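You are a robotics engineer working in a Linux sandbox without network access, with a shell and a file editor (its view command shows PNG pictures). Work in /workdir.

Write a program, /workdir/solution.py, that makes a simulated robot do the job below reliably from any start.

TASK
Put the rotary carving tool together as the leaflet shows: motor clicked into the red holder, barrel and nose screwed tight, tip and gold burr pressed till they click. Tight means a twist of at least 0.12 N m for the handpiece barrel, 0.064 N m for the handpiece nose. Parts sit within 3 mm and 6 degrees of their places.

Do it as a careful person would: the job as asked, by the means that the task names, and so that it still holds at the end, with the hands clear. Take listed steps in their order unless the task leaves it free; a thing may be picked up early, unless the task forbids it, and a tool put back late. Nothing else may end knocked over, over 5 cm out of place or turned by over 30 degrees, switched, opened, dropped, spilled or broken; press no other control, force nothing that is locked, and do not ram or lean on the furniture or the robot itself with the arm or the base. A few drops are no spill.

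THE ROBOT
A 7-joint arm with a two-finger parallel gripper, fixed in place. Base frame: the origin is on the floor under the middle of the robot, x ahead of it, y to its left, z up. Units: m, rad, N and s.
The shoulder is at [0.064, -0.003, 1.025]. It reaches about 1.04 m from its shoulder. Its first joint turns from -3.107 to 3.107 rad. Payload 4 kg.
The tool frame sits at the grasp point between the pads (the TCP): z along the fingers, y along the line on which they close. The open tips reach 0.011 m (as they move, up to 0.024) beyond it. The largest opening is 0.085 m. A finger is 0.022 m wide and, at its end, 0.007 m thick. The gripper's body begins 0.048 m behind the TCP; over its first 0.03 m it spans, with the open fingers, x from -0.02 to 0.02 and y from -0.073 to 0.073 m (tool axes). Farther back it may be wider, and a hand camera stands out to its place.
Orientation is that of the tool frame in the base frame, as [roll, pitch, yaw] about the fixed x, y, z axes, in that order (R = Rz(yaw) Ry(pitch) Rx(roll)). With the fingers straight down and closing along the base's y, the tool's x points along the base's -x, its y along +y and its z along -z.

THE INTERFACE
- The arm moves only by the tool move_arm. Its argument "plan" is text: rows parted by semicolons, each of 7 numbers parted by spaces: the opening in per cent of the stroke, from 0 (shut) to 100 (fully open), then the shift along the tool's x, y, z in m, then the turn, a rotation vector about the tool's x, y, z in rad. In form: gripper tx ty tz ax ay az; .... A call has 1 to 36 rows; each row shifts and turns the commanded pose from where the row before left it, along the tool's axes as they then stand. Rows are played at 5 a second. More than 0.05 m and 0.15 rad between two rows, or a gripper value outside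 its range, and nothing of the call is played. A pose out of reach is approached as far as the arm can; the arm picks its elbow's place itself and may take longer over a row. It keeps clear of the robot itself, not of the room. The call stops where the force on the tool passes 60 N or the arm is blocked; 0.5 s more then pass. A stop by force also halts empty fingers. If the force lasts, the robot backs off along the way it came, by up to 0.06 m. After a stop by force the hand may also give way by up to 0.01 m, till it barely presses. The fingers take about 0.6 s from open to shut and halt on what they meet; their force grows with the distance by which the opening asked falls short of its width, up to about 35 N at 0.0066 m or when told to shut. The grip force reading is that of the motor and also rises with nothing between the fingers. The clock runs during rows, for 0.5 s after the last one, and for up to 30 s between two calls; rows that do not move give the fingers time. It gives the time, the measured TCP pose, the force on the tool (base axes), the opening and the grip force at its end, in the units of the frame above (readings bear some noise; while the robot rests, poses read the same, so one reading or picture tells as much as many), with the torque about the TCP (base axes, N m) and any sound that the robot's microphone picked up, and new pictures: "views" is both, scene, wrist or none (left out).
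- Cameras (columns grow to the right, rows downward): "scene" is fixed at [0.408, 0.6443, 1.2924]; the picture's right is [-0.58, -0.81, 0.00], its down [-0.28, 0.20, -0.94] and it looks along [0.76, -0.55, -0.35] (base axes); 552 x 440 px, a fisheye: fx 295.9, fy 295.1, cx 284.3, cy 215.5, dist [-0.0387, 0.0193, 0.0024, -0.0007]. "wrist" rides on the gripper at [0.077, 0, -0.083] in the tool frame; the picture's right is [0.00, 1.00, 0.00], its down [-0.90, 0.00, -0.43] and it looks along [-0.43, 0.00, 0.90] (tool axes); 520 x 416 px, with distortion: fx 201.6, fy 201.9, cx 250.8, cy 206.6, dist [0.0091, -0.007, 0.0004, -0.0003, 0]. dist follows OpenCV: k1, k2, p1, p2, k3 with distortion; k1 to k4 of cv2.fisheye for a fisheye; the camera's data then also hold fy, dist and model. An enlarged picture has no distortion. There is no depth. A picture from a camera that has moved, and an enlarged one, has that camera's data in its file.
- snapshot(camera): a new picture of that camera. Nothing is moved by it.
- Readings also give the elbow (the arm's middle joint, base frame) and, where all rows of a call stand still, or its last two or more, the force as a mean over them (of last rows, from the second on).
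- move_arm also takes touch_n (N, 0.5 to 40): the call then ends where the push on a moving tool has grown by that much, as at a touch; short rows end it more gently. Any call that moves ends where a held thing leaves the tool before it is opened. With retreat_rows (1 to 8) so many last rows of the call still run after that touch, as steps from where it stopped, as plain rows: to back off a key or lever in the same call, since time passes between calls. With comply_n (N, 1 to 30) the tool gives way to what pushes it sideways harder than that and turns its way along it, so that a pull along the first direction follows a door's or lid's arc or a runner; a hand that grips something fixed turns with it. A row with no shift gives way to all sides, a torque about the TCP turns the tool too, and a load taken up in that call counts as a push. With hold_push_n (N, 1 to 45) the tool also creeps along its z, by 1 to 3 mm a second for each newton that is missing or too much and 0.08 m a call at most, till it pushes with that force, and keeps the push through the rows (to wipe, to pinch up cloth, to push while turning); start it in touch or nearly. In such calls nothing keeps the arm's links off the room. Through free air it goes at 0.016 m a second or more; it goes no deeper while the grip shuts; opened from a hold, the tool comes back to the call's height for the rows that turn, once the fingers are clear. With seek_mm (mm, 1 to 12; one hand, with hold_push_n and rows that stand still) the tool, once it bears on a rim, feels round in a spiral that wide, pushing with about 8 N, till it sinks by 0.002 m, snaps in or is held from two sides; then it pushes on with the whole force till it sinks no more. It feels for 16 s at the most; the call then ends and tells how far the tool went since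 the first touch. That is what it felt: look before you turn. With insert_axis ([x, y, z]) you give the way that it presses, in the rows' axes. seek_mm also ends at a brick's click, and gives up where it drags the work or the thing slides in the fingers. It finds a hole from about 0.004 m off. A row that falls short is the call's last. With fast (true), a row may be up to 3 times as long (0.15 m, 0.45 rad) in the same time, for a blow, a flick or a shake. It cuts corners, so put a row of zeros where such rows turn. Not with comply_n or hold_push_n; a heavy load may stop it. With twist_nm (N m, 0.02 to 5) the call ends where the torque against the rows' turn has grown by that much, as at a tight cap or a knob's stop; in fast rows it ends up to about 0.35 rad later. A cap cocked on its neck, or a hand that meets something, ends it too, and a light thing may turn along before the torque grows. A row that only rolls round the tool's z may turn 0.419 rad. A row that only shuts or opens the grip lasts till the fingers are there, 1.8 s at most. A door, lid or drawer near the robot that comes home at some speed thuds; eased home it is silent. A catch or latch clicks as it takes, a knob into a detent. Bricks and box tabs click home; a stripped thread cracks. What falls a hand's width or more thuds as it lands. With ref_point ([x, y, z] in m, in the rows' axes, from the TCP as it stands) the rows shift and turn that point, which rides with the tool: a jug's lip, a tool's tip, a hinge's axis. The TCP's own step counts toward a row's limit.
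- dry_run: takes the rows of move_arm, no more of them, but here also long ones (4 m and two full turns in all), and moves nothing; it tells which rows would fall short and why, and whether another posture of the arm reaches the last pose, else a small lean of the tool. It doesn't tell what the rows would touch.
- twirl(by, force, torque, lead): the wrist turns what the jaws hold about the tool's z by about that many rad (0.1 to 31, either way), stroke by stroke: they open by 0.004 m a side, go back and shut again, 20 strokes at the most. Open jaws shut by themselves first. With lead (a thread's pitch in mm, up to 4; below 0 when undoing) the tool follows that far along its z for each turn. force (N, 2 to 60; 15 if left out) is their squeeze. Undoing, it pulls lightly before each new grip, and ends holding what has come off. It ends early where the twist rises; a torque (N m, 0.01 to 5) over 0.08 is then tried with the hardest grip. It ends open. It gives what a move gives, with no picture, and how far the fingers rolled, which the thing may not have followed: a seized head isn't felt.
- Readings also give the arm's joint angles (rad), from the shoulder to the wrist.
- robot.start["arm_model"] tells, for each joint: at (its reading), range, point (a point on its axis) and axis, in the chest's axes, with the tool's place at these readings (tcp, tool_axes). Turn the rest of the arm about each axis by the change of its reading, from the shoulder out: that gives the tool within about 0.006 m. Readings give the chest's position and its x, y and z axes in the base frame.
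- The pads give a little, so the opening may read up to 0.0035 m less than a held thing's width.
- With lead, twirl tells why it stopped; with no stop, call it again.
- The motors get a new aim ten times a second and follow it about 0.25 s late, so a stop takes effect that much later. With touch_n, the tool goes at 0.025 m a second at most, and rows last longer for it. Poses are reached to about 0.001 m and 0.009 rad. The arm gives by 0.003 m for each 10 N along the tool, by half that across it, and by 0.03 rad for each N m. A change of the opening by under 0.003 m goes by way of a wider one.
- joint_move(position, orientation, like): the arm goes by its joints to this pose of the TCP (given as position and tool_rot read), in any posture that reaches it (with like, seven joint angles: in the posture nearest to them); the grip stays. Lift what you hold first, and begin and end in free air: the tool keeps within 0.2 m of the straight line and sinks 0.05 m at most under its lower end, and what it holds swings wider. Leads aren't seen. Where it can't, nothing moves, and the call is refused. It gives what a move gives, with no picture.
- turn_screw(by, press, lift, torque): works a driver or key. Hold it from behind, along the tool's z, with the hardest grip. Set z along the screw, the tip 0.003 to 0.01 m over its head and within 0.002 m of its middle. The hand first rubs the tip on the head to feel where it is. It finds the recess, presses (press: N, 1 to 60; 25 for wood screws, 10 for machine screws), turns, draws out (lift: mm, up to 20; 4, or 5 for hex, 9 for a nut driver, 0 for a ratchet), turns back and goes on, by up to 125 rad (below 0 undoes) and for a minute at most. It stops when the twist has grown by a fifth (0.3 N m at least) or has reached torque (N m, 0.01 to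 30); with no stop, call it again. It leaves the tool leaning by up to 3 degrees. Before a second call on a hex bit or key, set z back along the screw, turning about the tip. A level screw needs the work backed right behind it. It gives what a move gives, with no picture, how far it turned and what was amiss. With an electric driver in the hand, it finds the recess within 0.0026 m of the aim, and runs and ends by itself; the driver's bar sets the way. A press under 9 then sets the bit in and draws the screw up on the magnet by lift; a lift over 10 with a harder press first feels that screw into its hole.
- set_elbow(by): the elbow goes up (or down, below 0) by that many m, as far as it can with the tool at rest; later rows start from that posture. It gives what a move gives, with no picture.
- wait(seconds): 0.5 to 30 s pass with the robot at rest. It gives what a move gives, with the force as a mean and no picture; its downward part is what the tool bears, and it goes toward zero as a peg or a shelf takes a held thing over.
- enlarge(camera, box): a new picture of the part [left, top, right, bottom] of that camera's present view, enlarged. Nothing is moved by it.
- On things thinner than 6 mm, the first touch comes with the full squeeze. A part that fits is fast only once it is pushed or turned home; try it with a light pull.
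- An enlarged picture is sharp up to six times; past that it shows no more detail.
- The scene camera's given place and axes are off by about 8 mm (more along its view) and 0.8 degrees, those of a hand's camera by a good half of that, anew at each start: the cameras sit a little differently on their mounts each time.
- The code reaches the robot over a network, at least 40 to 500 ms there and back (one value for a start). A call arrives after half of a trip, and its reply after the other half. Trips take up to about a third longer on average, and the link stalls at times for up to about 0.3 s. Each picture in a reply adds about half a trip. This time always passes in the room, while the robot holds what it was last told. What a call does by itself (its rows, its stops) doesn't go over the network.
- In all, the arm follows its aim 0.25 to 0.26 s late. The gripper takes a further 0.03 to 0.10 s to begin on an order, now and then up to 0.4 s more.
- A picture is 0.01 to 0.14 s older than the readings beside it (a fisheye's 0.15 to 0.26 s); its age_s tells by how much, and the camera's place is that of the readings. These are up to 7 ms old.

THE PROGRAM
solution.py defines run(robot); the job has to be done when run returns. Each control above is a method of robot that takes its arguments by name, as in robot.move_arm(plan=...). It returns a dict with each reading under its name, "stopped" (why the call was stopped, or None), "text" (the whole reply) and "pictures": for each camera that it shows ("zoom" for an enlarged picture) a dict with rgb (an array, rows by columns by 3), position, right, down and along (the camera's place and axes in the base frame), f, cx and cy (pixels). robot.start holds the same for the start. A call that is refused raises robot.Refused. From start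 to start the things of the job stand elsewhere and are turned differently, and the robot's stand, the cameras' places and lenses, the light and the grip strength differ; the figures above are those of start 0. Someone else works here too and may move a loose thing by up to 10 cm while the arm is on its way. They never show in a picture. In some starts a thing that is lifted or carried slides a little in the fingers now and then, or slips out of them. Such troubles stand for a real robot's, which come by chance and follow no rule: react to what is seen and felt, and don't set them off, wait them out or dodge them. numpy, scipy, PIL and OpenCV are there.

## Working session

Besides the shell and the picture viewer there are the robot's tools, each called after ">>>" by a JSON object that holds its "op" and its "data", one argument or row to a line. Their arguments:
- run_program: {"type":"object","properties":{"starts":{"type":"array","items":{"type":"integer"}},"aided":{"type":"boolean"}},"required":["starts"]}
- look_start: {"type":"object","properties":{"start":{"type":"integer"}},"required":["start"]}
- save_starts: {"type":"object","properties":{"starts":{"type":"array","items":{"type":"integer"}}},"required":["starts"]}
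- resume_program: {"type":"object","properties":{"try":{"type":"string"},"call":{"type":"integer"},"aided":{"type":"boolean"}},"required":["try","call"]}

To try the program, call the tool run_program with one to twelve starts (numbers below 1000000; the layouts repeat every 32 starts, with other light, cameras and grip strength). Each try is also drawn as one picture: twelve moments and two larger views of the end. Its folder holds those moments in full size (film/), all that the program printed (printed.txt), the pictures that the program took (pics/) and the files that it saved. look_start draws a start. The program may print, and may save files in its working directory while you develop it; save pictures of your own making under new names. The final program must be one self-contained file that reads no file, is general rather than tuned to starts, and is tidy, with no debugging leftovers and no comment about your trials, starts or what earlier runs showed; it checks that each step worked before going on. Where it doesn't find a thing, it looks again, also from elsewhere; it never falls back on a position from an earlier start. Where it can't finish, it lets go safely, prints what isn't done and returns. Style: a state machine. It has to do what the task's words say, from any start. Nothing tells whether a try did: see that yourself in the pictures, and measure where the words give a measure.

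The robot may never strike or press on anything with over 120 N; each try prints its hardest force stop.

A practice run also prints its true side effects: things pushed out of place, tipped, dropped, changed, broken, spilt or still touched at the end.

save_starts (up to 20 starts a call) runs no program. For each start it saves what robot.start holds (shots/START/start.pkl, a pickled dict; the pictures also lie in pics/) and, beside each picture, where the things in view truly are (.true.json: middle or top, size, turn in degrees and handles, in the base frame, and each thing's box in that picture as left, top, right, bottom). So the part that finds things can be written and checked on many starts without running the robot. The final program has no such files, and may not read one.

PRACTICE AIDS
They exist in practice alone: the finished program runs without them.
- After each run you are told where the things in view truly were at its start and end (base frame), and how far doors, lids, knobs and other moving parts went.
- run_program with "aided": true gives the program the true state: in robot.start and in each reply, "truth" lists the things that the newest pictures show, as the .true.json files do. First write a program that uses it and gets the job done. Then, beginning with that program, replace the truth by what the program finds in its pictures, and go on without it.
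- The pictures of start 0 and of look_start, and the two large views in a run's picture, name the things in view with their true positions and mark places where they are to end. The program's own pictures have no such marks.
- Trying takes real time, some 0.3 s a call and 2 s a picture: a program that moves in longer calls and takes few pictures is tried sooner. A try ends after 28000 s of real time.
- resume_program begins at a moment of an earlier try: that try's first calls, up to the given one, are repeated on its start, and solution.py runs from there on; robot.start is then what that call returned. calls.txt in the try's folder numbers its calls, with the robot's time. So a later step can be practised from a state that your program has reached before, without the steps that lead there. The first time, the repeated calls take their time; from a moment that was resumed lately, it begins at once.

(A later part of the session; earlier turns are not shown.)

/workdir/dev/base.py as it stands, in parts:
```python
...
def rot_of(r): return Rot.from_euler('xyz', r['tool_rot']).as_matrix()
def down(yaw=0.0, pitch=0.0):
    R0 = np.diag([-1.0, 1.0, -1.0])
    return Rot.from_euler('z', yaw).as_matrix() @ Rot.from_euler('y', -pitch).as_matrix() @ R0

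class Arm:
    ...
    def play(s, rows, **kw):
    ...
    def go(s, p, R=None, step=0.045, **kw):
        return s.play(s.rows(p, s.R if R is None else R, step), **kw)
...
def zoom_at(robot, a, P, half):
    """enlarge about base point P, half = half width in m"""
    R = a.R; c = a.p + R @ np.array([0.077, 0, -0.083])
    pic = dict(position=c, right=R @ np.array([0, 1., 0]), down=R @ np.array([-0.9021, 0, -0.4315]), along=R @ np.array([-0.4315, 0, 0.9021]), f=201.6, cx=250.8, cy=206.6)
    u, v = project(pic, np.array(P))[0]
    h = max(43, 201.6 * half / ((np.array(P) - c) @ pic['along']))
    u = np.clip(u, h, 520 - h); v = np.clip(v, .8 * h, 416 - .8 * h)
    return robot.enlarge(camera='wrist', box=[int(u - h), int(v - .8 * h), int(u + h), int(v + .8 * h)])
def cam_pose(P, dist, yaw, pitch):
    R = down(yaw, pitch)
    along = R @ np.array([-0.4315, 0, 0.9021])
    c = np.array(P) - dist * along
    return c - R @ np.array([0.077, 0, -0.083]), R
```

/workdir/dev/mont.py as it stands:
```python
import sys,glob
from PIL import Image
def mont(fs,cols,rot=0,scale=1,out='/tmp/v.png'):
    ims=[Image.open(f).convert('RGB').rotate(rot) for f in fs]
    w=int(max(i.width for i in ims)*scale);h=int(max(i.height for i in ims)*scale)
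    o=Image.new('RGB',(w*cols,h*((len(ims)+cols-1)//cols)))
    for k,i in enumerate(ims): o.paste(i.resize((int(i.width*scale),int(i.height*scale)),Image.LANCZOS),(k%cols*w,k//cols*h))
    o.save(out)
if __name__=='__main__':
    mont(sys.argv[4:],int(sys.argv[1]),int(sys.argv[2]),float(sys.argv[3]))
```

```bash
cd /workdir; ls runs/006_start0; python3 - <<'EOF'
import pickle,numpy as np,sys
sys.path.insert(0,'dev')
from base import *
np.set_printoptions(suppress=True,linewidth=200)
D=pickle.load(open('runs/006_start0/cal.pkl','rb'))
print(D[0][2])
for l,w,z in D:
    R=rot_of(l)
    Rc=np.stack([w['right'],w['down'],w['along']],1)
    Rn=np.array([[0,1,0],[-0.9025,0,-0.4307],[-0.4307,0,0.9025]]).T
    Rt=Rc@Rn.T
    e=Rot.from_matrix(Rt@R.T).as_rotvec()
    off=w['position']-Rt@np.array([0.077,0,-0.083])-l['position']
    print(np.round(off*1e3,2),np.round(R.T@off*1e3,2),np.round(e*1e3,1),np.round(R.T@e*1e3,1),l['joint angles'],w['f'],w['cx'],w['cy'],w['rgb'].shape)
EOF
python3 dev/mont.py 5 0 0.6 runs/006_start0/pics/*zoom.png
```

```text
cal.pkl
calls.txt
film
film.png
pics
printed.txt
solution.py
{'stopped': None, 'text': '2.98 times; it has an f, cx and cy of its own', '2.98 times; it has an f, cx and cy of its own': ''}
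[-0.85 -0.57 -0.11] [ 0.64 -0.8   0.11] [-0.9 -0.8 -0.3] [ 0.6 -1.   0.3] [0.201, 1.007, 0.157, 0.922, -0.141, 1.227, 2.772] 599.8 254.7 278.6 (417, 520, 3)
[-0.96 -0.72  0.03] [ 0.67 -0.96 -0.24] [-0.5  0.5  0.2] [ 0.5  0.3 -0.4] [0.384, 0.798, 0.271, 1.44, -0.077, 0.656, 2.683] 600.1 263.7 281.6 (417, 520, 3)
[-1.08 -0.77  0.03] [-0.06 -1.33 -0.04] [-0.8 -0.4 -0.4] [-0.  -0.9  0.4] [0.106, 1.056, 0.23, 0.766, -0.37, 1.459, 2.227] 713.9 264.4 277.7 (417, 520, 3)
[-1.01 -0.67  0.06] [-0.67 -1.01 -0.06] [-1.4 -0.4 -0.8] [-0.4 -1.4  0.8] [0.316, 0.958, 0.44, 1.089, -0.386, 1.168, 1.676] 599.8 260.7 275.6 (417, 520, 3)
[-1.18 -0.45 -0.15] [-1.17 -0.47  0.16] [-0.4 -1.1  0.5] [-1.   0.6 -0.5] [0.414, 0.951, 0.63, 1.012, -0.517, 1.323, 0.873] 783.0 258.9 278.7 (417, 520, 3)
[-1.3  -0.6  -0.29] [-1.3   0.59  0.29] [-0.4 -1.2  0.5] [-0.4  1.2 -0.5] [0.515, 0.986, 0.771, 1.192, -0.667, 1.211, 0.255] 596.5 262.1 276.8 (417, 520, 3)
[-1.09 -0.57 -0.22] [-0.34  1.17  0.3 ] [-1.6 -0.4  0.4] [-0.9  1.4 -0.2] [0.365, 1.131, 0.819, 0.855, -0.838, 1.564, -0.52] 596.5 259.3 278.2 (417, 520, 3)
[-1.28 -0.44 -0.5 ] [0.44 1.28 0.51] [-2.5 -1.1  0.7] [ 1.1  2.5 -0.7] [0.583, 1.122, 1.025, 1.047, -0.895, 1.382, -1.297] 596.5 259.3 273.7 (417, 520, 3)
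[-0.96 -0.68 -0.23] [1.04 0.25 0.53] [-3.  -0.4 -0.3] [2.2 2.  0.9] [0.293, 1.421, 1.286, 0.042, -1.127, 1.937, -2.52] 599.8 266.6 272.7 (417, 520, 3)
[-1.06 -0.39 -0.09] [1.03 0.48 0.09] [-1.9 -0.1 -0.4] [1.4 1.2 0.4] [0.602, 1.117, 1.332, 1.03, -1.063, 1.616, -1.976] 896.5 265.5 277.8 (417, 520, 3)
```

View /tmp/v.png

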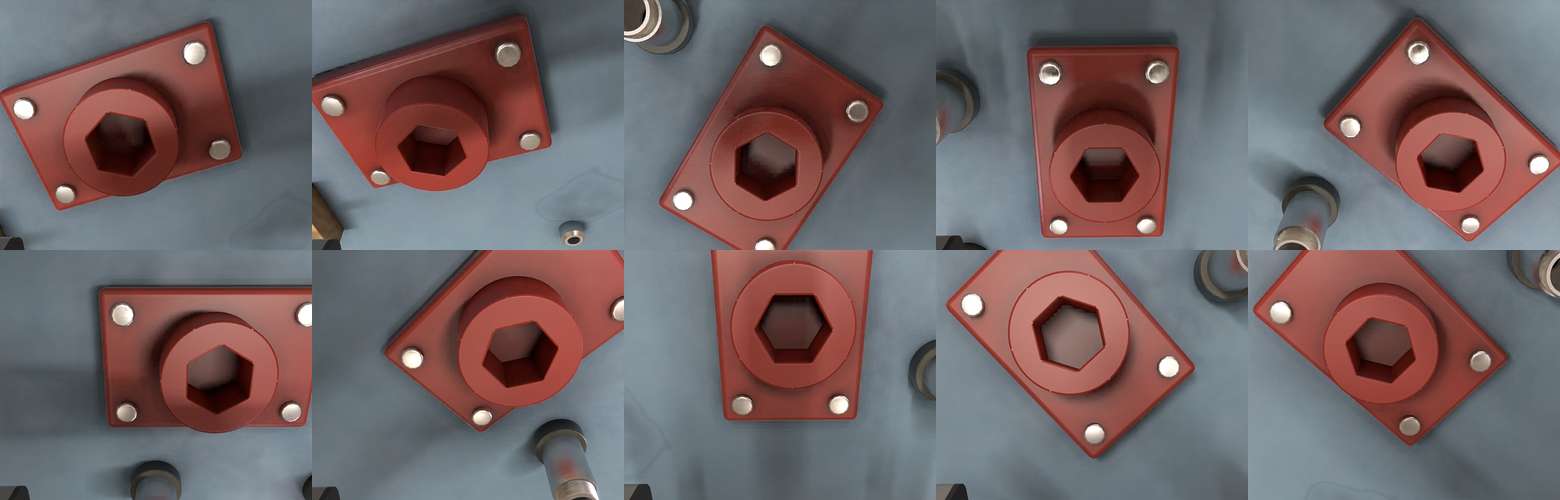

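```bash
cd /workdir; cat > dev/ba0.py <<'EOF'
import pickle,numpy as np,sys,cv2
sys.path.insert(0,'dev')
from base import *
from scipy.optimize import least_squares
np.set_printoptions(suppress=True,linewidth=200,precision=3)
D=pickle.load(open('runs/006_start0/cal.pkl','rb'))
obs=[]
def back(w,uv,z):
    d=w['along']+w['right']*(uv[0]-w['cx'])/w['f']+w['down']*(uv[1]-w['cy'])/w['f']
    return w['position']+d*(z-w['position'][2])/d[2]
for i,(l,w,z) in enumerate(D):
    im=w['rgb'].astype(np.float32)
    red=((im[...,0]-im[...,1])/(im.sum(2)+1)>0.2).astype(np.uint8)
    n,lab,st,ce=cv2.connectedComponentsWithStats(1-red)
    for k in range(1,n):
        x,y,ww,h,a=st[k]
        if 300<a<2000 and x>0 and y>0 and x+ww<519 and y+h<416:
            P=back(w,ce[k],0.753); print(i,a,P); obs.append((i,ce[k],P))
EOF
python3 dev/ba0.py
```

```text
0 1431 [0.675 0.084 0.753]
0 1017 [0.701 0.124 0.753]
0 832 [0.702 0.043 0.753]
1 722 [0.644 0.08  0.753]
1 1564 [0.654 0.124 0.753]
1 616 [0.646 0.083 0.753]
1 1053 [0.655 0.042 0.753]
1 853 [0.701 0.124 0.753]
1 660 [0.702 0.043 0.753]
2 1156 [0.705 0.123 0.753]
2 403 [0.65  0.067 0.753]
3 443 [0.662 0.08  0.753]
3 1576 [0.684 0.081 0.753]
3 910 [0.661 0.04  0.753]
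3 738 [0.708 0.04  0.753]
4 1159 [0.658 0.094 0.753]
4 834 [0.661 0.036 0.753]
5 971 [0.658 0.033 0.753]
5 1005 [0.658 0.114 0.753]
6 1884 [0.677 0.072 0.753]
6 1275 [0.7   0.114 0.753]
6 909 [0.654 0.113 0.753]
7 331 [0.668 0.056 0.753]
7 1029 [0.65  0.116 0.753]
7 968 [0.698 0.117 0.753]
9 1706 [0.697 0.041 0.753]
9 1120 [0.651 0.12  0.753]
9 929 [0.698 0.121 0.753]
```

```bash
cd /workdir; cat > dev/vis.py <<'EOF'
import numpy as np, cv2, pickle, math
from scipy.spatial.transform import Rotation as Rot
from scipy.optimize import least_squares
np.set_printoptions(suppress=True,linewidth=200,precision=3)
def rv(v): return cv2.Rodrigues(np.asarray(v,float))[0]
class View:
    def __init__(s, pic, cal=np.zeros(7)):
        s.rgb = pic['rgb']; s.img = cv2.GaussianBlur(np.sqrt(pic['rgb'].astype(np.float32) + 4) * 12, (0, 0), 0.8)
        s.c0 = np.array(pic['position'], float)
        u, _, vt = np.linalg.svd(np.stack([pic['right'], pic['down'], pic['along']], 1)); s.R0 = u @ vt
        s.f0, s.cx, s.cy = pic['f'], pic['cx'], pic['cy']; s.h, s.w = s.rgb.shape[:2]
        s.set(cal)
    def set(s, cal):
        s.c = s.c0 + s.R0 @ cal[:3]; s.R = s.R0 @ rv(cal[3:6]); s.f = s.f0 * (1 + cal[6])
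    def proj(s, P):
        q = (P - s.c) @ s.R
        return q[..., :2] / q[..., 2:] * s.f + [s.cx, s.cy]
    def ray(s, uv):
        uv = np.asarray(uv, float)
        return np.concatenate([(uv - [s.cx, s.cy]) / s.f, np.ones(uv.shape[:-1] + (1,))], -1) @ s.R.T
    def back(s, uv, z):
        d = s.ray(uv); return s.c + d * ((z - s.c[2]) / d[..., 2:])
    def normals(s, P, T):
        uv = s.proj(P); t = s.proj(P + 1e-4 * T) - uv; t /= np.linalg.norm(t, axis=1, keepdims=True) + 1e-12
        return uv, np.stack([t[:, 1], -t[:, 0]], 1)
    def profile(s, uv, n, L):
        k = np.arange(-L - 1, L + 1.01, 0.5); t = np.stack([-n[:, 1], n[:, 0]], 1); acc = 0
        for o in (-1.5, 0, 1.5):
            q = (uv[:, None] + n[:, None] * k[None, :, None] + o * t[:, None]).astype(np.float32)
            acc = acc + cv2.remap(s.img, q[..., 0], q[..., 1], cv2.INTER_LINEAR, borderMode=cv2.BORDER_REPLICATE)
        return k[2:-2], np.linalg.norm(acc[:, 4:] - acc[:, :-4], axis=2) / 6
    def snap(s, P, T, L):
        uv, n = s.normals(P, T); k, g = s.profile(uv, n, L)
        sc = g * np.exp(-0.5 * (k / (0.8 * L)) ** 2)
        peak = np.zeros_like(g, bool); peak[:, 1:-1] = (g[:, 1:-1] >= g[:, :-2]) & (g[:, 1:-1] >= g[:, 2:])
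        j = np.clip((sc * peak).argmax(1), 1, len(k) - 2); i = np.arange(len(uv))
        a, b, c = g[i, j - 1], g[i, j], g[i, j + 1]
        d = k[j] + 0.25 * (a - c) / np.minimum(a - 2 * b + c, -1e-6)
        ok = peak[i, j] & (b > 1.5) & (uv[:, 0] > 3) & (uv[:, 1] > 3) & (uv[:, 0] < s.w - 4) & (uv[:, 1] < s.h - 4)
        return uv + n * np.where(ok, d, 0)[:, None], n, ok * np.minimum(b / 6, 1)
def circle(c, r, n):
    a = np.arange(n) * 2 * np.pi / n; e = np.stack([np.cos(a), np.sin(a), 0 * a], 1)
    return c + r * e, np.stack([-e[:, 1], e[:, 0], 0 * a], 1)
def seg(a, b, n, m=0.12):
    a, b = np.array(a, float), np.array(b, float); t = np.linspace(m, 1 - m, n)[:, None]
    return a + (b - a) * t, np.tile((b - a) / np.linalg.norm(b - a), (n, 1))
def cat(L): return np.concatenate([x[0] for x in L]), np.concatenate([x[1] for x in L])
def draw(v, Ps, name=None, sc=1):
    im = cv2.resize(v.rgb, None, fx=sc, fy=sc, interpolation=cv2.INTER_CUBIC)
    for p in (v.proj(Ps) + .5) * sc - .5:
        if np.all(np.abs(p) < 1e4): cv2.circle(im, (int(p[0] * 16), int(p[1] * 16)), 12, (0, 255, 0), -1, cv2.LINE_AA, 4)
    return im
def tile(ims, cols, out='/tmp/v.png', sc=1):
    h = max(i.shape[0] for i in ims); w = max(i.shape[1] for i in ims)
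    o = np.zeros((h * ((len(ims) + cols - 1) // cols), w * cols, 3), np.uint8)
    for k, i in enumerate(ims): o[k // cols * h:k // cols * h + i.shape[0], k % cols * w:k % cols * w + i.shape[1]] = i
    cv2.imwrite(out, cv2.resize(o, None, fx=sc, fy=sc, interpolation=cv2.INTER_AREA)[..., ::-1])
EOF
cat > dev/ba1.py <<'EOF'
import sys; sys.path.insert(0,'dev')
from vis import *
from base import rot_of
D=pickle.load(open('runs/006_start0/cal.pkl','rb'))
use=sys.argv[1]
V=[]
Rn=np.array([[0,1,0],[-0.9025,0,-0.4307],[-0.4307,0,0.9025]]).T
for l,w,z in D:
    w=dict(w)
    if use=='read':
        R=rot_of(l); w['position']=l['position']+R@[0.077,0,-0.083]; w['right'],w['down'],w['along']=(R@Rn).T
    V.append(View(w))
obs=[]
for i,v in enumerate(V):
    im=v.rgb.astype(np.float32)
    red=((im[...,0]-im[...,1])/(im.sum(2)+1)>0.2).astype(np.uint8)
    n,lab,st,ce=cv2.connectedComponentsWithStats(1-red)
    for k in range(1,n):
        x,y,ww,h,a=st[k]
        if 300<a<2000 and x>0 and y>0 and x+ww<519 and y+h<416:
            P=v.back(ce[k],0.753)-[.678,.079,0]
            if abs(abs(P[0])-.024)<.01 and abs(abs(P[1])-.04)<.01: obs.append((i,ce[k],np.sign(P[:2])))
def res(x):
    for v in V: v.set(x[:7])
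    return np.concatenate([V[i].proj(x[7:10]+rv([0,0,x[10]])@[s[0]*x[11],s[1]*x[12],0])-uv for i,uv,s in obs]+[x[6:7]*100])
x=least_squares(res,np.r_[np.zeros(7),.678,.079,.753,0,.024,.04],loss='soft_l1',x_scale=.001).x
print(x*1e3,np.std(res(x)))
# edges
def model(g):
    x,y,z,yaw,rh,rb,bx,by,bz,br=g; L=[]
    c=[[rh*np.cos(k*np.pi/3),rh*np.sin(k*np.pi/3),0] for k in np.arange(7)+.5]
    for k in range(6): L.append(seg(c[k],c[k+1],10))
    L.append(circle(np.zeros(3),rb,60))
    for sx in(-1,1):
        for sy in(-1,1): L.append(circle(np.array([sx*bx,sy*by,bz]),br,16))
    P,T=cat(L); R=rv([0,0,yaw]); return P@R.T+[x,y,z],T@R.T
x=np.r_[x[:7],x[7:9],.772,x[10],.0142,.0235,x[11],x[12],x[9]-.772,.0047]
for L in (8,8,6,4,3,2,2):
    for v in V: v.set(x[:7])
    P,T=model(x[7:]); M=[v.snap(P,T,L) for v in V]
    def res(x):
        P,T=model(x[7:]); o=[]
        for v,(q,n,w) in zip(V,M):
            v.set(x[:7]); o.append(((v.proj(P)-q)*n).sum(1)*w)
        return np.concatenate(o+[x[6:7]*100])
    x=least_squares(res,x,loss='soft_l1',f_scale=.5,x_scale=.001).x
    print(L,x*1e3,np.std(res(x)))
P,T=model(x[7:])
for v,(q,n,w) in zip(V,M):
    r=((v.proj(P)-q)*n).sum(1); s=np.linalg.lstsq(n[:120]*w[:120,None],r[:120]*w[:120],rcond=None)[0]; print(s, s/v.f*np.linalg.norm(v.c-x[7:10])*1e3)
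tile([draw(v,P) for v in V[:6]],3)
np.save('dev/cal0_%s.npy'%use,x)
EOF
python3 dev/ba1.py read | tail -12;python3 dev/ba1.py cam
```

```text
2 [ -4.676   2.411   8.919   5.172   0.892   5.103  -6.178 680.002  80.071 773.628   2.924  14.51   22.655  22.275  38.383 -18.312   4.399] 0.6232114529959039
2 [ -4.684   2.441   8.757   5.205   0.765   5.984  -6.808 680.001  80.043 773.575   1.988  14.497  22.687  22.315  38.438 -18.236   4.394] 0.5850871443296427
[-0.185  0.034] [-0.045  0.008]
[-0.006 -0.491] [-0.001 -0.122]
[-0.146  0.085] [-0.036  0.021]
[0.135 0.387] [0.034 0.097]
[-0.261 -0.515] [-0.066 -0.13 ]
[-0.236  0.05 ] [-0.057  0.012]
[ 0.095 -0.081] [ 0.022 -0.019]
[ 0.335 -0.096] [ 0.077 -0.022]
[-0.12 -0.63] [-0.028 -0.149]
[0.214 0.236] [0.052 0.057]
[ -4.925   1.604  10.748   2.258   0.867  13.638  -1.387 678.792  79.521 754.502  -5.071  21.985  37.932] 0.7555450399979684
8 [ -4.988   2.154  10.565   4.051   1.529  15.154 -12.703 678.728  79.316 773.587  -6.974  14.552  22.854  22.192  38.281 -18.329   4.407] 2.4172609393142928
8 [ -4.918   2.114   9.758   4.439   2.401   9.006   1.87  678.863  79.621 773.751  -0.665  14.494  22.402  21.939  37.833 -18.226   4.351] 2.3963832411089165
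6 [ -4.819   1.967   9.53    4.211   1.821   9.363   3.428 678.868  79.622 773.437  -0.989  14.455  22.388  21.96   37.867 -18.154   4.35 ] 1.8683188048958401
4 [ -4.808   1.923   9.554   4.006   1.661   9.786   2.11  678.863  79.595 773.37   -1.322  14.446  22.408  21.993  37.927 -18.164   4.355] 1.2031636254234996
3 [ -4.799   1.907   9.501   3.931   1.517  10.499   2.471 678.85   79.598 773.355  -2.113  14.439  22.404  21.98   37.915 -18.131   4.348] 0.9421699384918392
2 [ -4.797   1.981   9.37    4.315   1.461  11.448   2.574 678.84   79.585 773.293  -3.079  14.366  22.403  21.983  37.927 -18.043   4.33 ] 0.5755290244218189
2 [ -4.787   1.974   9.399   4.269   1.313  12.297   1.79  678.831  79.572 773.258  -3.966  14.324  22.416  21.996  37.951 -18.01    4.327] 0.545056191069162
[-0.772 -0.488] [-0.184 -0.117]
[ 0.05  -0.582] [ 0.012 -0.142]
[-0.067 -0.217] [-0.016 -0.053]
[-0.181  0.164] [-0.045  0.04 ]
[ 0.198 -0.039] [ 0.05 -0.01]
[ 0.138 -0.092] [ 0.033 -0.022]
[0.255 0.122] [0.058 0.028]
[-0.202  0.02 ] [-0.045  0.005]
[ 0.352 -0.207] [ 0.082 -0.048]
[-0.142  0.166] [-0.034  0.04 ]
```

View /tmp/v.png

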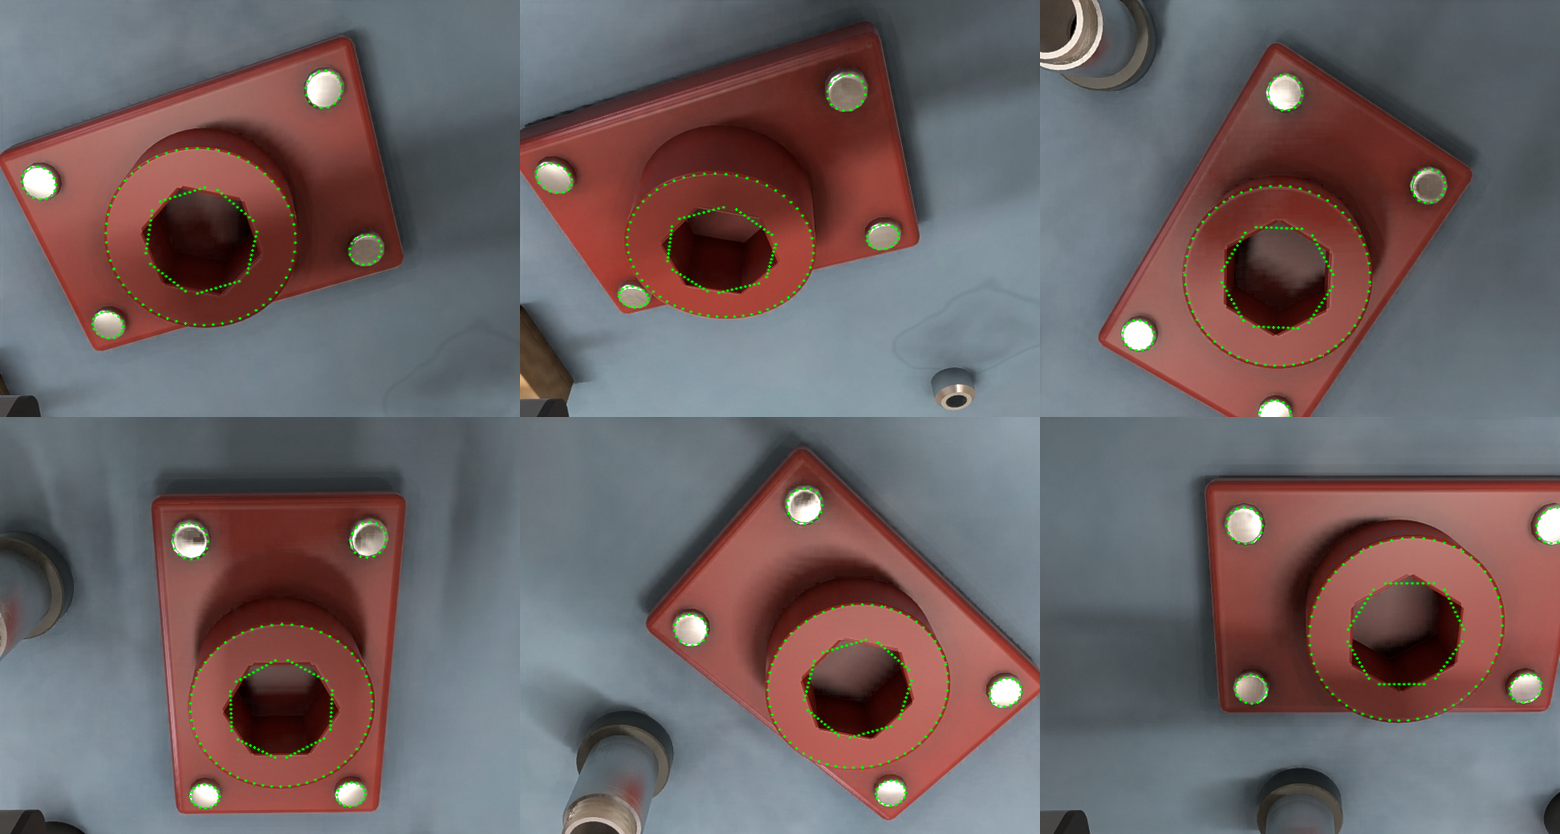

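```bash
cd /workdir; sed -i 's/np.arange(7)+.5\]/np.arange(7)]/' dev/ba1.py; python3 dev/ba1.py read | tail -11;python3 dev/ba1.py cam | tail -11
```

```text
2 [ -4.681   2.498   8.696   5.451   1.176   3.355  -7.062 680.019  80.003 773.767   5.045  14.397  22.7    22.298  38.473 -18.494   4.401] 0.6538748359931841
[-0.102 -0.066] [-0.025 -0.016]
[-0.165 -0.153] [-0.041 -0.038]
[-0.056 -0.202] [-0.014 -0.05 ]
[0.04  0.434] [0.01  0.109]
[-0.039 -0.293] [-0.01  -0.074]
[-0.208 -0.07 ] [-0.05  -0.017]
[ 0.06  -0.145] [ 0.014 -0.033]
[ 0.256 -0.233] [ 0.058 -0.053]
[ 0.016 -0.045] [ 0.004 -0.011]
[0.109 0.354] [0.026 0.086]
2 [ -4.794   1.979   9.26    4.215   1.46   11.341   1.341 678.829  79.534 773.452  -2.96   14.217  22.436  22.018  38.018 -18.28    4.333] 0.5905104549040635
[-0.548 -0.352] [-0.131 -0.084]
[ 0.025 -0.315] [ 0.006 -0.077]
[ 0.059 -0.421] [ 0.014 -0.102]
[-0.189  0.179] [-0.047  0.044]
[ 0.206 -0.093] [ 0.052 -0.023]
[ 0.191 -0.059] [ 0.046 -0.014]
[0.238 0.074] [0.054 0.017]
[-0.192  0.005] [-0.043  0.001]
[0.204 0.039] [0.047 0.009]
[-0.124  0.287] [-0.03   0.069]
```

```bash
cd /workdir; cat > dev/e1.py <<'EOF'
def run(robot):
    a = Arm(robot)
    a.go([0.68, 0.08, 0.92], down(-1.0, 0)); a.set(100, 3)
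    p0 = a.p.copy(); R0 = a.R.copy()
    def show(t): print(t, np.round(1e3 * R0.T @ (a.p - p0), 1), np.round(1e3 * Rot.from_matrix(R0.T @ a.R).as_rotvec(), 1), a.last['t'])
    for i in range(3): a.set(100, 1); show('zero')
    for ax in (0, 1):
        for sg in (1, -1):
            for i in range(6):
                r = [100, 0, 0, 0, 0, 0, 0]; r[1 + ax] = sg * 0.0004; a.play([r, [100, 0, 0, 0, 0, 0, 0]]); show('t%d %d' % (ax, sg))
    for sg in (1, -1):
        for i in range(5):
            r = [100, 0, 0, 0, sg * 0.004, 0, 0]; a.play([r, [100, 0, 0, 0, 0, 0, 0]]); show('rx %d' % sg)
    for sg in (1, -1):
        for i in range(5):
            r = [100, 0, 0, sg * 0.008, 0, 0, 0]; a.play([r, [100, 0, 0, 0, 0, 0, 0]]); show('z %d' % sg)
EOF
cat dev/base.py dev/e1.py > solution.py
cat > dev/prof.py <<'EOF'
import sys,json,glob; sys.path.insert(0,'dev')
from vis import *
cal=np.load('dev/cal0_cam.npy')[:7]
def load(f,cal=cal):
    w=json.load(open(f.replace('.png','.json'))); w['rgb']=cv2.imread(f)[...,::-1].copy(); return View(w,cal)
def rectify(v,P,z0,z1,half,sc=10):
    d=np.array(P[:2])-v.c[:2]; d/=np.linalg.norm(d); s=np.array([d[1],-d[0],0])
    X,Z=np.meshgrid(np.arange(-half,half,1/sc)*1e-3,np.arange(z1,z0,-1/sc)*1e-3)
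    W=np.array([P[0],P[1],0.74])+X[...,None]*s+Z[...,None]*[0,0,1]
    q=v.proj(W).astype(np.float32); im=cv2.remap(v.rgb,q[...,0],q[...,1],cv2.INTER_CUBIC)
    im=(255*(im/255.)**.7).astype(np.uint8)
    for z in range(-10,120,5):
        y=int((z1-z)*sc); cv2.line(im,(0,y),(12,y),(255,255,0)); cv2.putText(im,str(z),(14,y+4),0,.4,(255,255,0))
        for x in range(-15,16,5): cv2.circle(im,(int((x+half)*sc),y),1,(0,255,0),-1)
    return im
if __name__=='__main__':
    fs=sorted(glob.glob('runs/005_start0/pics/*zoom.png'))[-9:]
    T = {'coupling': [0.508, 0.068, 0.75], 'barrel': [0.61, 0.105, 0.764], 'nose': [0.604, 0.01, 0.765], 'ring': [0.555, -0.123, 0.755], 'motor': [0.629, -0.109, 0.779], 'burr': [0.716, -0.104, 0.77], 'spindle': [0.725, -0.024, 0.789], 'holder': [0.68, 0.08, 0.76], 'tip': [0.792, 0.129, 0.745]}
    tile([rectify(load(f),P,-10,92,18,8) for f,(k,P) in zip(fs,T.items()) if k!='holder'],8,sc=.85)
EOF
python3 dev/prof.py
```

```text
(no output)
```

>>> {"op": "run_program", "data": {
  "starts": [0]
}}

```text
start 0: the program ran to its end; ended at 56 s after 49 calls; force stops 0; side effects: none; picture: runs/007_start0/film.png
truly, at the start (base frame, m): drive coupling middle [0.508, 0.068, 0.75], turned 66.0 degrees; collet spindle middle [0.725, -0.024, 0.789], turned -96.0 degrees; ribbed lock ring middle [0.555, -0.123, 0.755], turned -167.0 degrees; handpiece motor middle [0.629, -0.109, 0.779], turned -70.0 degrees; handpiece barrel middle [0.61, 0.105, 0.764], turned 12.0 degrees; handpiece nose middle [0.604, 0.01, 0.765], turned -7.0 degrees; nose tip middle [0.792, 0.129, 0.745], turned -67.0 degrees
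truly, at the end (base frame, m): drive coupling middle [0.508, 0.068, 0.75], turned 66.0 degrees; collet spindle middle [0.725, -0.024, 0.789], turned -96.0 degrees; ribbed lock ring middle [0.555, -0.123, 0.755], turned -167.0 degrees; handpiece motor middle [0.629, -0.109, 0.779], turned -70.0 degrees; handpiece barrel middle [0.61, 0.105, 0.764], turned 12.0 degrees; handpiece nose middle [0.604, 0.01, 0.765], turned -7.0 degrees; nose tip middle [0.792, 0.129, 0.745], turned -67.0 degrees; gold ball burr middle [0.716, -0.104, 0.77], turned -96.0 degrees; blue taper burr middle [0.72, -0.064, 0.771], turned -96.0 degrees; burr block middle [0.72, -0.064, 0.75], turned -96.0 degrees; carving tool leaflet middle [0.995, 0.074, 0.873], turned -90.0 degrees; blue plug middle [0.836, -0.26, 0.747], turned -90.0 degrees
zero [ 0.1 -0.1 -0.2] [0. 0. 0.] 6.5
zero [ 0.1 -0.1 -0.1] [0. 0. 0.] 7.4
zero [ 0.1 -0.1 -0.1] [0. 0. 0.] 8.2
t0 1 [-0.4  0.7 -1.2] [ 1. -0.  1.] 9.3
t0 1 [-0.5  1.  -0.4] [ 0.2  0.  -1. ] 10.4
t0 1 [-0.3  1.9  0. ] [ 0.2  0.  -1. ] 11.4
t0 1 [-0.3  1.9 -0.1] [ 0.2  0.  -1. ] 12.5
t0 1 [ 0.2  3.1 -0.2] [ 0.2  0.  -1. ] 13.6
t0 1 [ 0.1  2.9 -0.2] [ 0.2  0.  -1. ] 14.7
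t0 -1 [0.3 2.8 0.9] [ 0.2  0.  -1. ] 15.7
t0 -1 [-1.2  2.2  0.7] [ 0.2  0.  -1. ] 16.8
t0 -1 [-1.5  3.5  0.7] [ 0.2  0.  -1. ] 17.9
t0 -1 [-1.5  3.5  0.5] [ 0.2  0.  -1. ] 18.9
t0 -1 [-1.5  3.5  0.6] [ 0.2  0.  -1. ] 20.0
t0 -1 [-2.7  3.8  0.9] [ 0.2  0.  -1. ] 21.1
t1 1 [-2.7  4.   0.8] [ 0.2  0.  -1. ] 22.2
t1 1 [-2.3  4.7  0.6] [ 0.2  0.  -1. ] 23.3
t1 1 [-2.3  4.7  0.4] [ 0.2  0.  -1. ] 24.3
t1 1 [-3.3  5.4  1. ] [1.2 0.  1. ] 25.4
t1 1 [-3.2  5.4  0.8] [ 1.2 -0.  -1. ] 26.5
t1 1 [-2.8  6.   0.7] [ 1.2 -0.  -1. ] 27.6
t1 -1 [-2.8  6.   0.5] [ 1.2 -0.  -1. ] 28.6
t1 -1 [-4.1  5.7  0.7] [ 1.2 -0.  -1. ] 29.7
t1 -1 [-4.   5.7  0.7] [ 1.2 -0.  -1. ] 30.8
t1 -1 [-2.7  4.7  0.5] [ 1.2 -0.  -1. ] 31.9
t1 -1 [-2.4  3.5  0. ] [ 1.2 -0.  -1. ] 32.9
t1 -1 [-2.4  3.4  0.1] [ 1.2 -0.  -1. ] 34.0
rx 1 [-2.5  3.5  0. ] [ 1.2 -0.  -1. ] 35.1
rx 1 [-2.1  4.6  0.1] [ 9.2 -3.   0. ] 36.1
rx 1 [-3.7  4.1  0. ] [ 9.2 -3.   0. ] 37.2
rx 1 [-2.4  4.4 -0.5] [16.2 -7.  -0.9] 38.3
rx 1 [-2.4  4.4 -0.5] [16.2 -5.  -1. ] 39.3
rx -1 [-2.4  4.4 -0.5] [16.2 -5.  -1. ] 40.4
rx -1 [-1.7  4.3 -0.1] [ 9.2 -4.   0. ] 41.5
rx -1 [-2.4  3.3 -0.1] [ 9.2 -4.   0. ] 42.6
rx -1 [-2.6  3.7  0. ] [ 9.2 -2.   0. ] 43.6
rx -1 [-2.6  3.7 -0.5] [ 1. -0. -0.] 44.7
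z 1 [-2.7  3.8  8.2] [ 1. -0. -0.] 45.8
z 1 [-2.5  3.6 16.9] [ 1. -0. -0.] 46.9
z 1 [-2.3  3.8 24.7] [ 1. -0. -0.] 47.9
z 1 [-3.   4.1 32.7] [ 1. -0. -0.] 49.0
z 1 [-2.8  3.5 39.8] [ 1. -0. -0.] 50.1
z -1 [-3.4  2.8 32.1] [ 1. -0. -0.] 51.1
z -1 [-2.5  3.2 24.4] [ 1. -0. -0.] 52.2
z -1 [-2.5  3.2 14.6] [ 1. -0. -0.] 53.3
z -1 [-2.5  3.4  7.9] [ 1. -0. -0.] 54.4
z -1 [-3.5  3.4  0.2] [ 1. -0. -0.] 55.4
```

View /tmp/v.png

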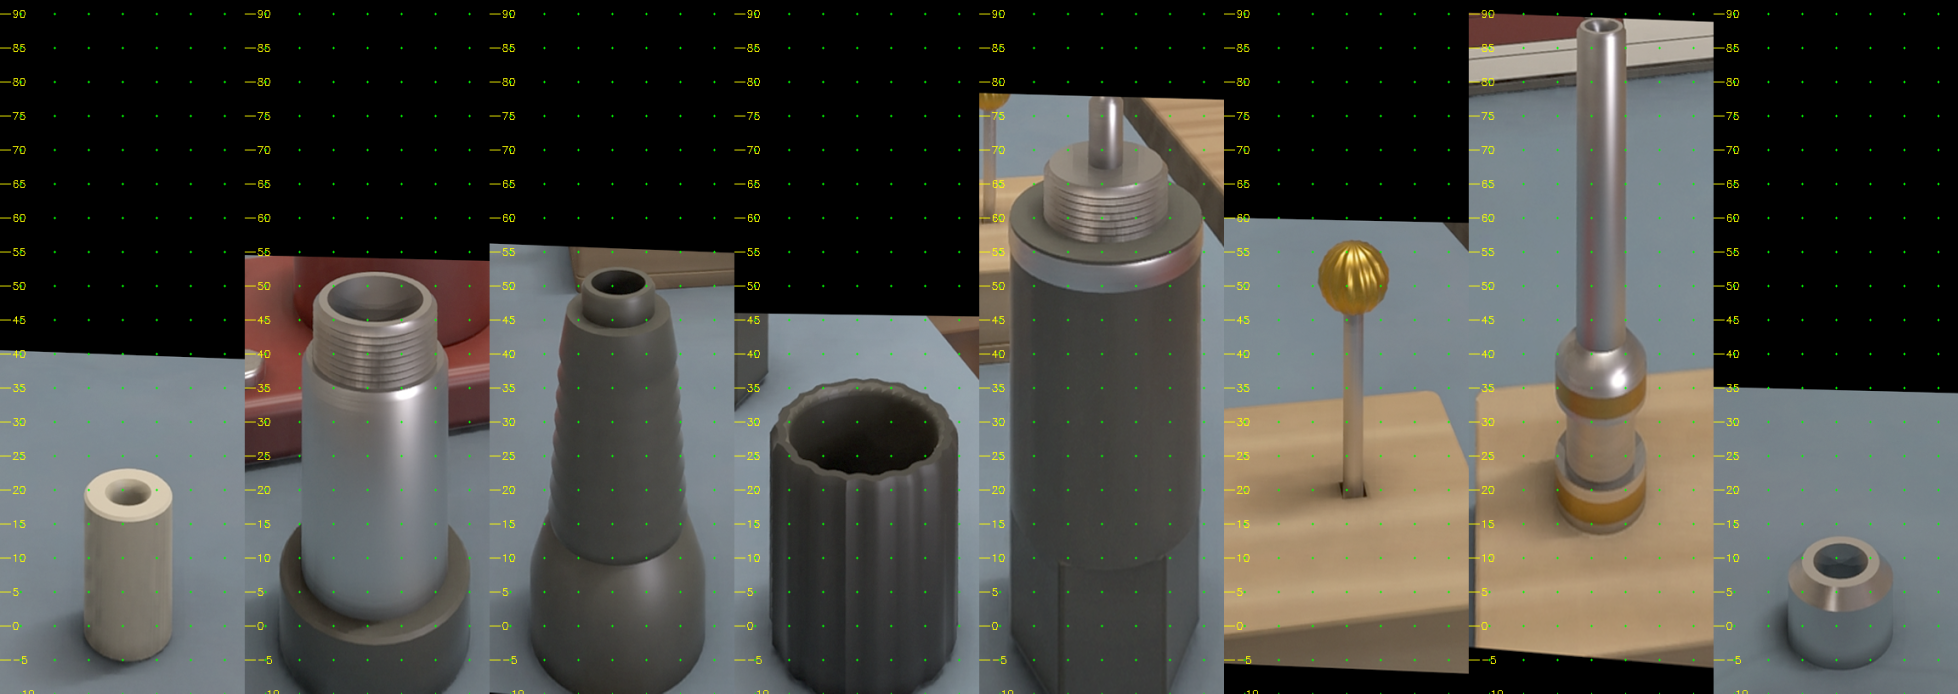

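```bash
cd /workdir; cat > dev/e1.py <<'EOF'
def run(robot):
    a = Arm(robot); D = {}
    a.go([0.55, 0.074, 1.0], down(-0.3, 0))
    T = {'coupling': [0.508, 0.068, 0.75], 'barrel': [0.61, 0.105, 0.764], 'nose': [0.604, 0.01, 0.765], 'ring': [0.555, -0.123, 0.755], 'motor': [0.629, -0.109, 0.779], 'burr': [0.716, -0.104, 0.778], 'spindle': [0.725, -0.024, 0.793], 'tip': [0.792, 0.129, 0.745]}
    for yaw, pitch, dist in [(-0.4, 0.6, .18), (-2.0, 0.3, .19), (-4.0, 0.1, .2)]:
        for k, P in T.items():
            p, R = cam_pose(P, dist, yaw, pitch)
            p[2] = max(p[2], 0.845 if k in ('motor', 'spindle', 'burr', 'ring') else 0.82)
            if k == 'coupling': a.go([a.p[0], a.p[1], 0.9]); a.go([p[0], p[1], 0.9], R)
            a.go(p, R); a.set(100, 4)
            z = zoom_at(robot, a, P, 0.058 if k in ('motor', 'spindle') else 0.042)
            D.setdefault(k, []).append(z['pictures']['zoom'])
    pickle.dump(D, open('prof.pkl', 'wb'))
EOF
cat dev/base.py dev/e1.py > solution.py
cat >> dev/vis.py <<'EOF'
def lathe(prof, rims, C, gap=0.0012):
    """prof: (r,z) outline going up; rims: (r,z) circles; C camera in part frame"""
    prof = np.asarray(prof, float); rho = np.hypot(C[0], C[1]); pc = math.atan2(C[1], C[0]); L = []
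    for (r0, z0), (r1, z1) in zip(prof[:-1], prof[1:]):
        if z1 - z0 < 0.0015: continue
        k = (r0 + (r1 - r0) / (z1 - z0) * (C[2] - z0)) / rho
        if abs(k) < 0.98:
            for a in (pc + math.acos(k), pc - math.acos(k)):
                e = np.array([math.cos(a), math.sin(a)])
                L.append(seg([*(r0 * e), z0], [*(r1 * e), z1], 8))
    for r, z in rims: L.append(circle(np.array([0, 0, z]), r, 32))
    return cat(L)
def lathe_vis(prof, P, C):
    prof = np.asarray(prof, float)
    d = C - P; d /= np.linalg.norm(d, axis=1, keepdims=True)
    Q = P[:, None] + d[:, None] * np.arange(0.0008, 0.07, 0.001)[None, :, None]
    R = np.interp(Q[..., 2], prof[:, 1] + np.arange(len(prof)) * 1e-9, prof[:, 0], left=0, right=0)
    return ~(np.hypot(Q[..., 0], Q[..., 1]) < R - 0.00015).any(1)
EOF
```

```text
(no output)
```

>>> {"op": "run_program", "data": {
  "starts": [0]
}}

```text
start 0: the program ran to its end; ended at 93 s after 79 calls; force stops 0; side effects: none; picture: runs/008_start0/film.png
truly, at the start (base frame, m): drive coupling middle [0.508, 0.068, 0.75], turned 66.0 degrees; collet spindle middle [0.725, -0.024, 0.789], turned -96.0 degrees; ribbed lock ring middle [0.555, -0.123, 0.755], turned -167.0 degrees; handpiece motor middle [0.629, -0.109, 0.779], turned -70.0 degrees; handpiece barrel middle [0.61, 0.105, 0.764], turned 12.0 degrees; handpiece nose middle [0.604, 0.01, 0.765], turned -7.0 degrees; nose tip middle [0.792, 0.129, 0.745], turned -67.0 degrees
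truly, at the end (base frame, m): drive coupling middle [0.508, 0.068, 0.75], turned 66.0 degrees; collet spindle middle [0.725, -0.024, 0.789], turned -96.0 degrees; ribbed lock ring middle [0.555, -0.123, 0.755], turned -167.0 degrees; handpiece motor middle [0.629, -0.109, 0.779], turned -70.0 degrees; handpiece barrel middle [0.592, 0.173, 0.764], turned 10.0 degrees; handpiece nose middle [0.604, 0.01, 0.765], turned -7.0 degrees; nose tip middle [0.792, 0.129, 0.745], turned -67.0 degrees; gold ball burr middle [0.716, -0.104, 0.77], turned -96.0 degrees; blue taper burr middle [0.72, -0.064, 0.771], turned -96.0 degrees; burr block middle [0.72, -0.064, 0.75], turned -96.0 degrees; carving tool leaflet middle [0.995, 0.074, 0.873], turned -90.0 degrees; dust fan middle [0.979, -0.33, 0.837], turned -90.0 degrees
```

```bash
cd /workdir; cat > dev/prof2.py <<'EOF'
import sys; sys.path.insert(0,'dev')
from vis import *
cal=np.load('dev/cal0_cam.npy')[:7]
D=pickle.load(open('runs/008_start0/prof.pkl','rb'))
T = {'coupling': [0.508, 0.068, 0.74], 'barrel': [0.61, 0.105, 0.74], 'nose': [0.604, 0.01, 0.74], 'ring': [0.555, -0.123, 0.74], 'motor': [0.629, -0.109, 0.74], 'burr': [0.716, -0.104, 0.744], 'spindle': [0.725, -0.024, 0.751], 'tip': [0.792, 0.129, 0.74]}
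M={'coupling':([6.5,20,3.2],lambda r,h,b:([(r,0),(r,h)],[(r,h-.3),(b,h),(r,0.3)])),
'barrel':([14,8,10.7,40,9,48,7],lambda a,b,c,d,e,f,g:([(a,0),(a,b),(c,b),(c,d),(e,d),(e,f)],[(a,b),(c,b),(c,d),(e,f-.3),(g,f)])),
'nose':([12.8,9,10.3,15,7.6,45,5.4,50,4],lambda a,b,c,d,e,f,g,h,i:([(a,0),(a,b),(c,d),(e,f),(g,f),(g,h)],[(e,f),(g,h),(i,h),(a,.3)])),
'ring':([13.5,29,11.2],lambda r,h,b:([(r,0),(r,h)],[(r-.3,h),(b,h),(r,.5)])),
'motor':([14,14.2,56,60,9.1,68,2.5,79],lambda a,b,c,d,e,f,g,h:([(a,16),(a,c),(b,c),(b,d),(e,d),(e,f),(g,f),(g,h)],[(b,c),(b,d),(e,d),(e,f),(g,h)])),
'burr':([1.5,5,47],lambda a,r,z:([(a,16),(a,z-r)]+[(r*np.sin(t),z-r*np.cos(t)) for t in np.linspace(.3,3,7)],[])),
'spindle':([6.5,9,14,5,21,26,3.5,29,77,1.8],lambda a,b,c,d,e,f,g,h,i,j:([(a,b),(a,c),(d,c),(d,e),(a,e),(a,f),(g,h),(g,i)],[(a,c),(a,e),(a,f),(g,i)])),
'tip':([7.6,7,5.6,10,4],lambda a,b,c,d,e:([(a,0),(a,b),(c,d)],[(a,b),(c,d),(e,d),(a,.2)]))}
ims=[]
for k,(g0,fn) in M.items():
    V=[View(w,cal) for w in D[k]]
    if k=='barrel': pos=[[0.592,0.173,.74]]
    x=np.r_[T[k][0]-.001,T[k][1]-.0005,0,np.array(g0)*1e-3]; z0=T[k][2]
    if k=='barrel': V=V[:1]
    def pts(x,v,keep=None):
        pr,ri=fn(*(x[3:]*1e3)); pr=np.array(pr)*1e-3; ri=np.array(ri)*1e-3; o=np.array([x[0],x[1],z0])
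        P,Tg=lathe(pr,ri,v.c-o); 
        if keep is None: keep=lathe_vis(pr,P,v.c-o)
        return P[keep]+o,Tg[keep],keep
    try:
      for L in (8,6,4,3,2):
        Ms=[]
        for v in V:
            P,Tg,keep=pts(x,v); Ms.append((keep,*v.snap(P,Tg,L)))
        def res(x): return np.concatenate([((v.proj(pts(x,v,kp)[0])-q)*n).sum(1)*w for v,(kp,q,n,w) in zip(V,Ms)]+[(x[3:]-np.array(g0)*1e-3)*500,x[2:3]])
        x=least_squares(res,x,loss='soft_l1',f_scale=.5,x_scale=.001).x
      print(k,x*1e3,np.std(res(x)))
    except Exception as e: print(k,e)
    ims+=[draw(v,pts(x,v)[0]) for v in V]
tile(ims,6,sc=.62)
EOF
python3 dev/prof2.py
```

```text
coupling [506.796  67.449  -0.      6.412  20.556   3.316] 0.7701571557464203
barrel [609.904 104.089   0.     14.      8.     10.537  40.096  10.42   48.      7.   ] 0.23903187301704248
nose [603.476   9.083  -0.     12.86    8.749  10.463  15.773   7.646  46.436   5.054  50.456   3.919] 0.6731927690227939
ring [ 554.215 -123.821    0.      13.534   28.988   10.821] 0.7661386828430269
motor [ 627.665 -109.953    0.      13.676   13.858   53.509   58.469    9.009   68.637    2.507   78.301] 0.4863436511155939
burr [ 714.738 -104.646   -0.       1.432    5.135   47.522] 0.5473888614078917
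spindle boolean index did not match indexed array along axis 0; size of axis is 208 but size of corresponding boolean axis is 192
tip boolean index did not match indexed array along axis 0; size of axis is 144 but size of corresponding boolean axis is 160
```

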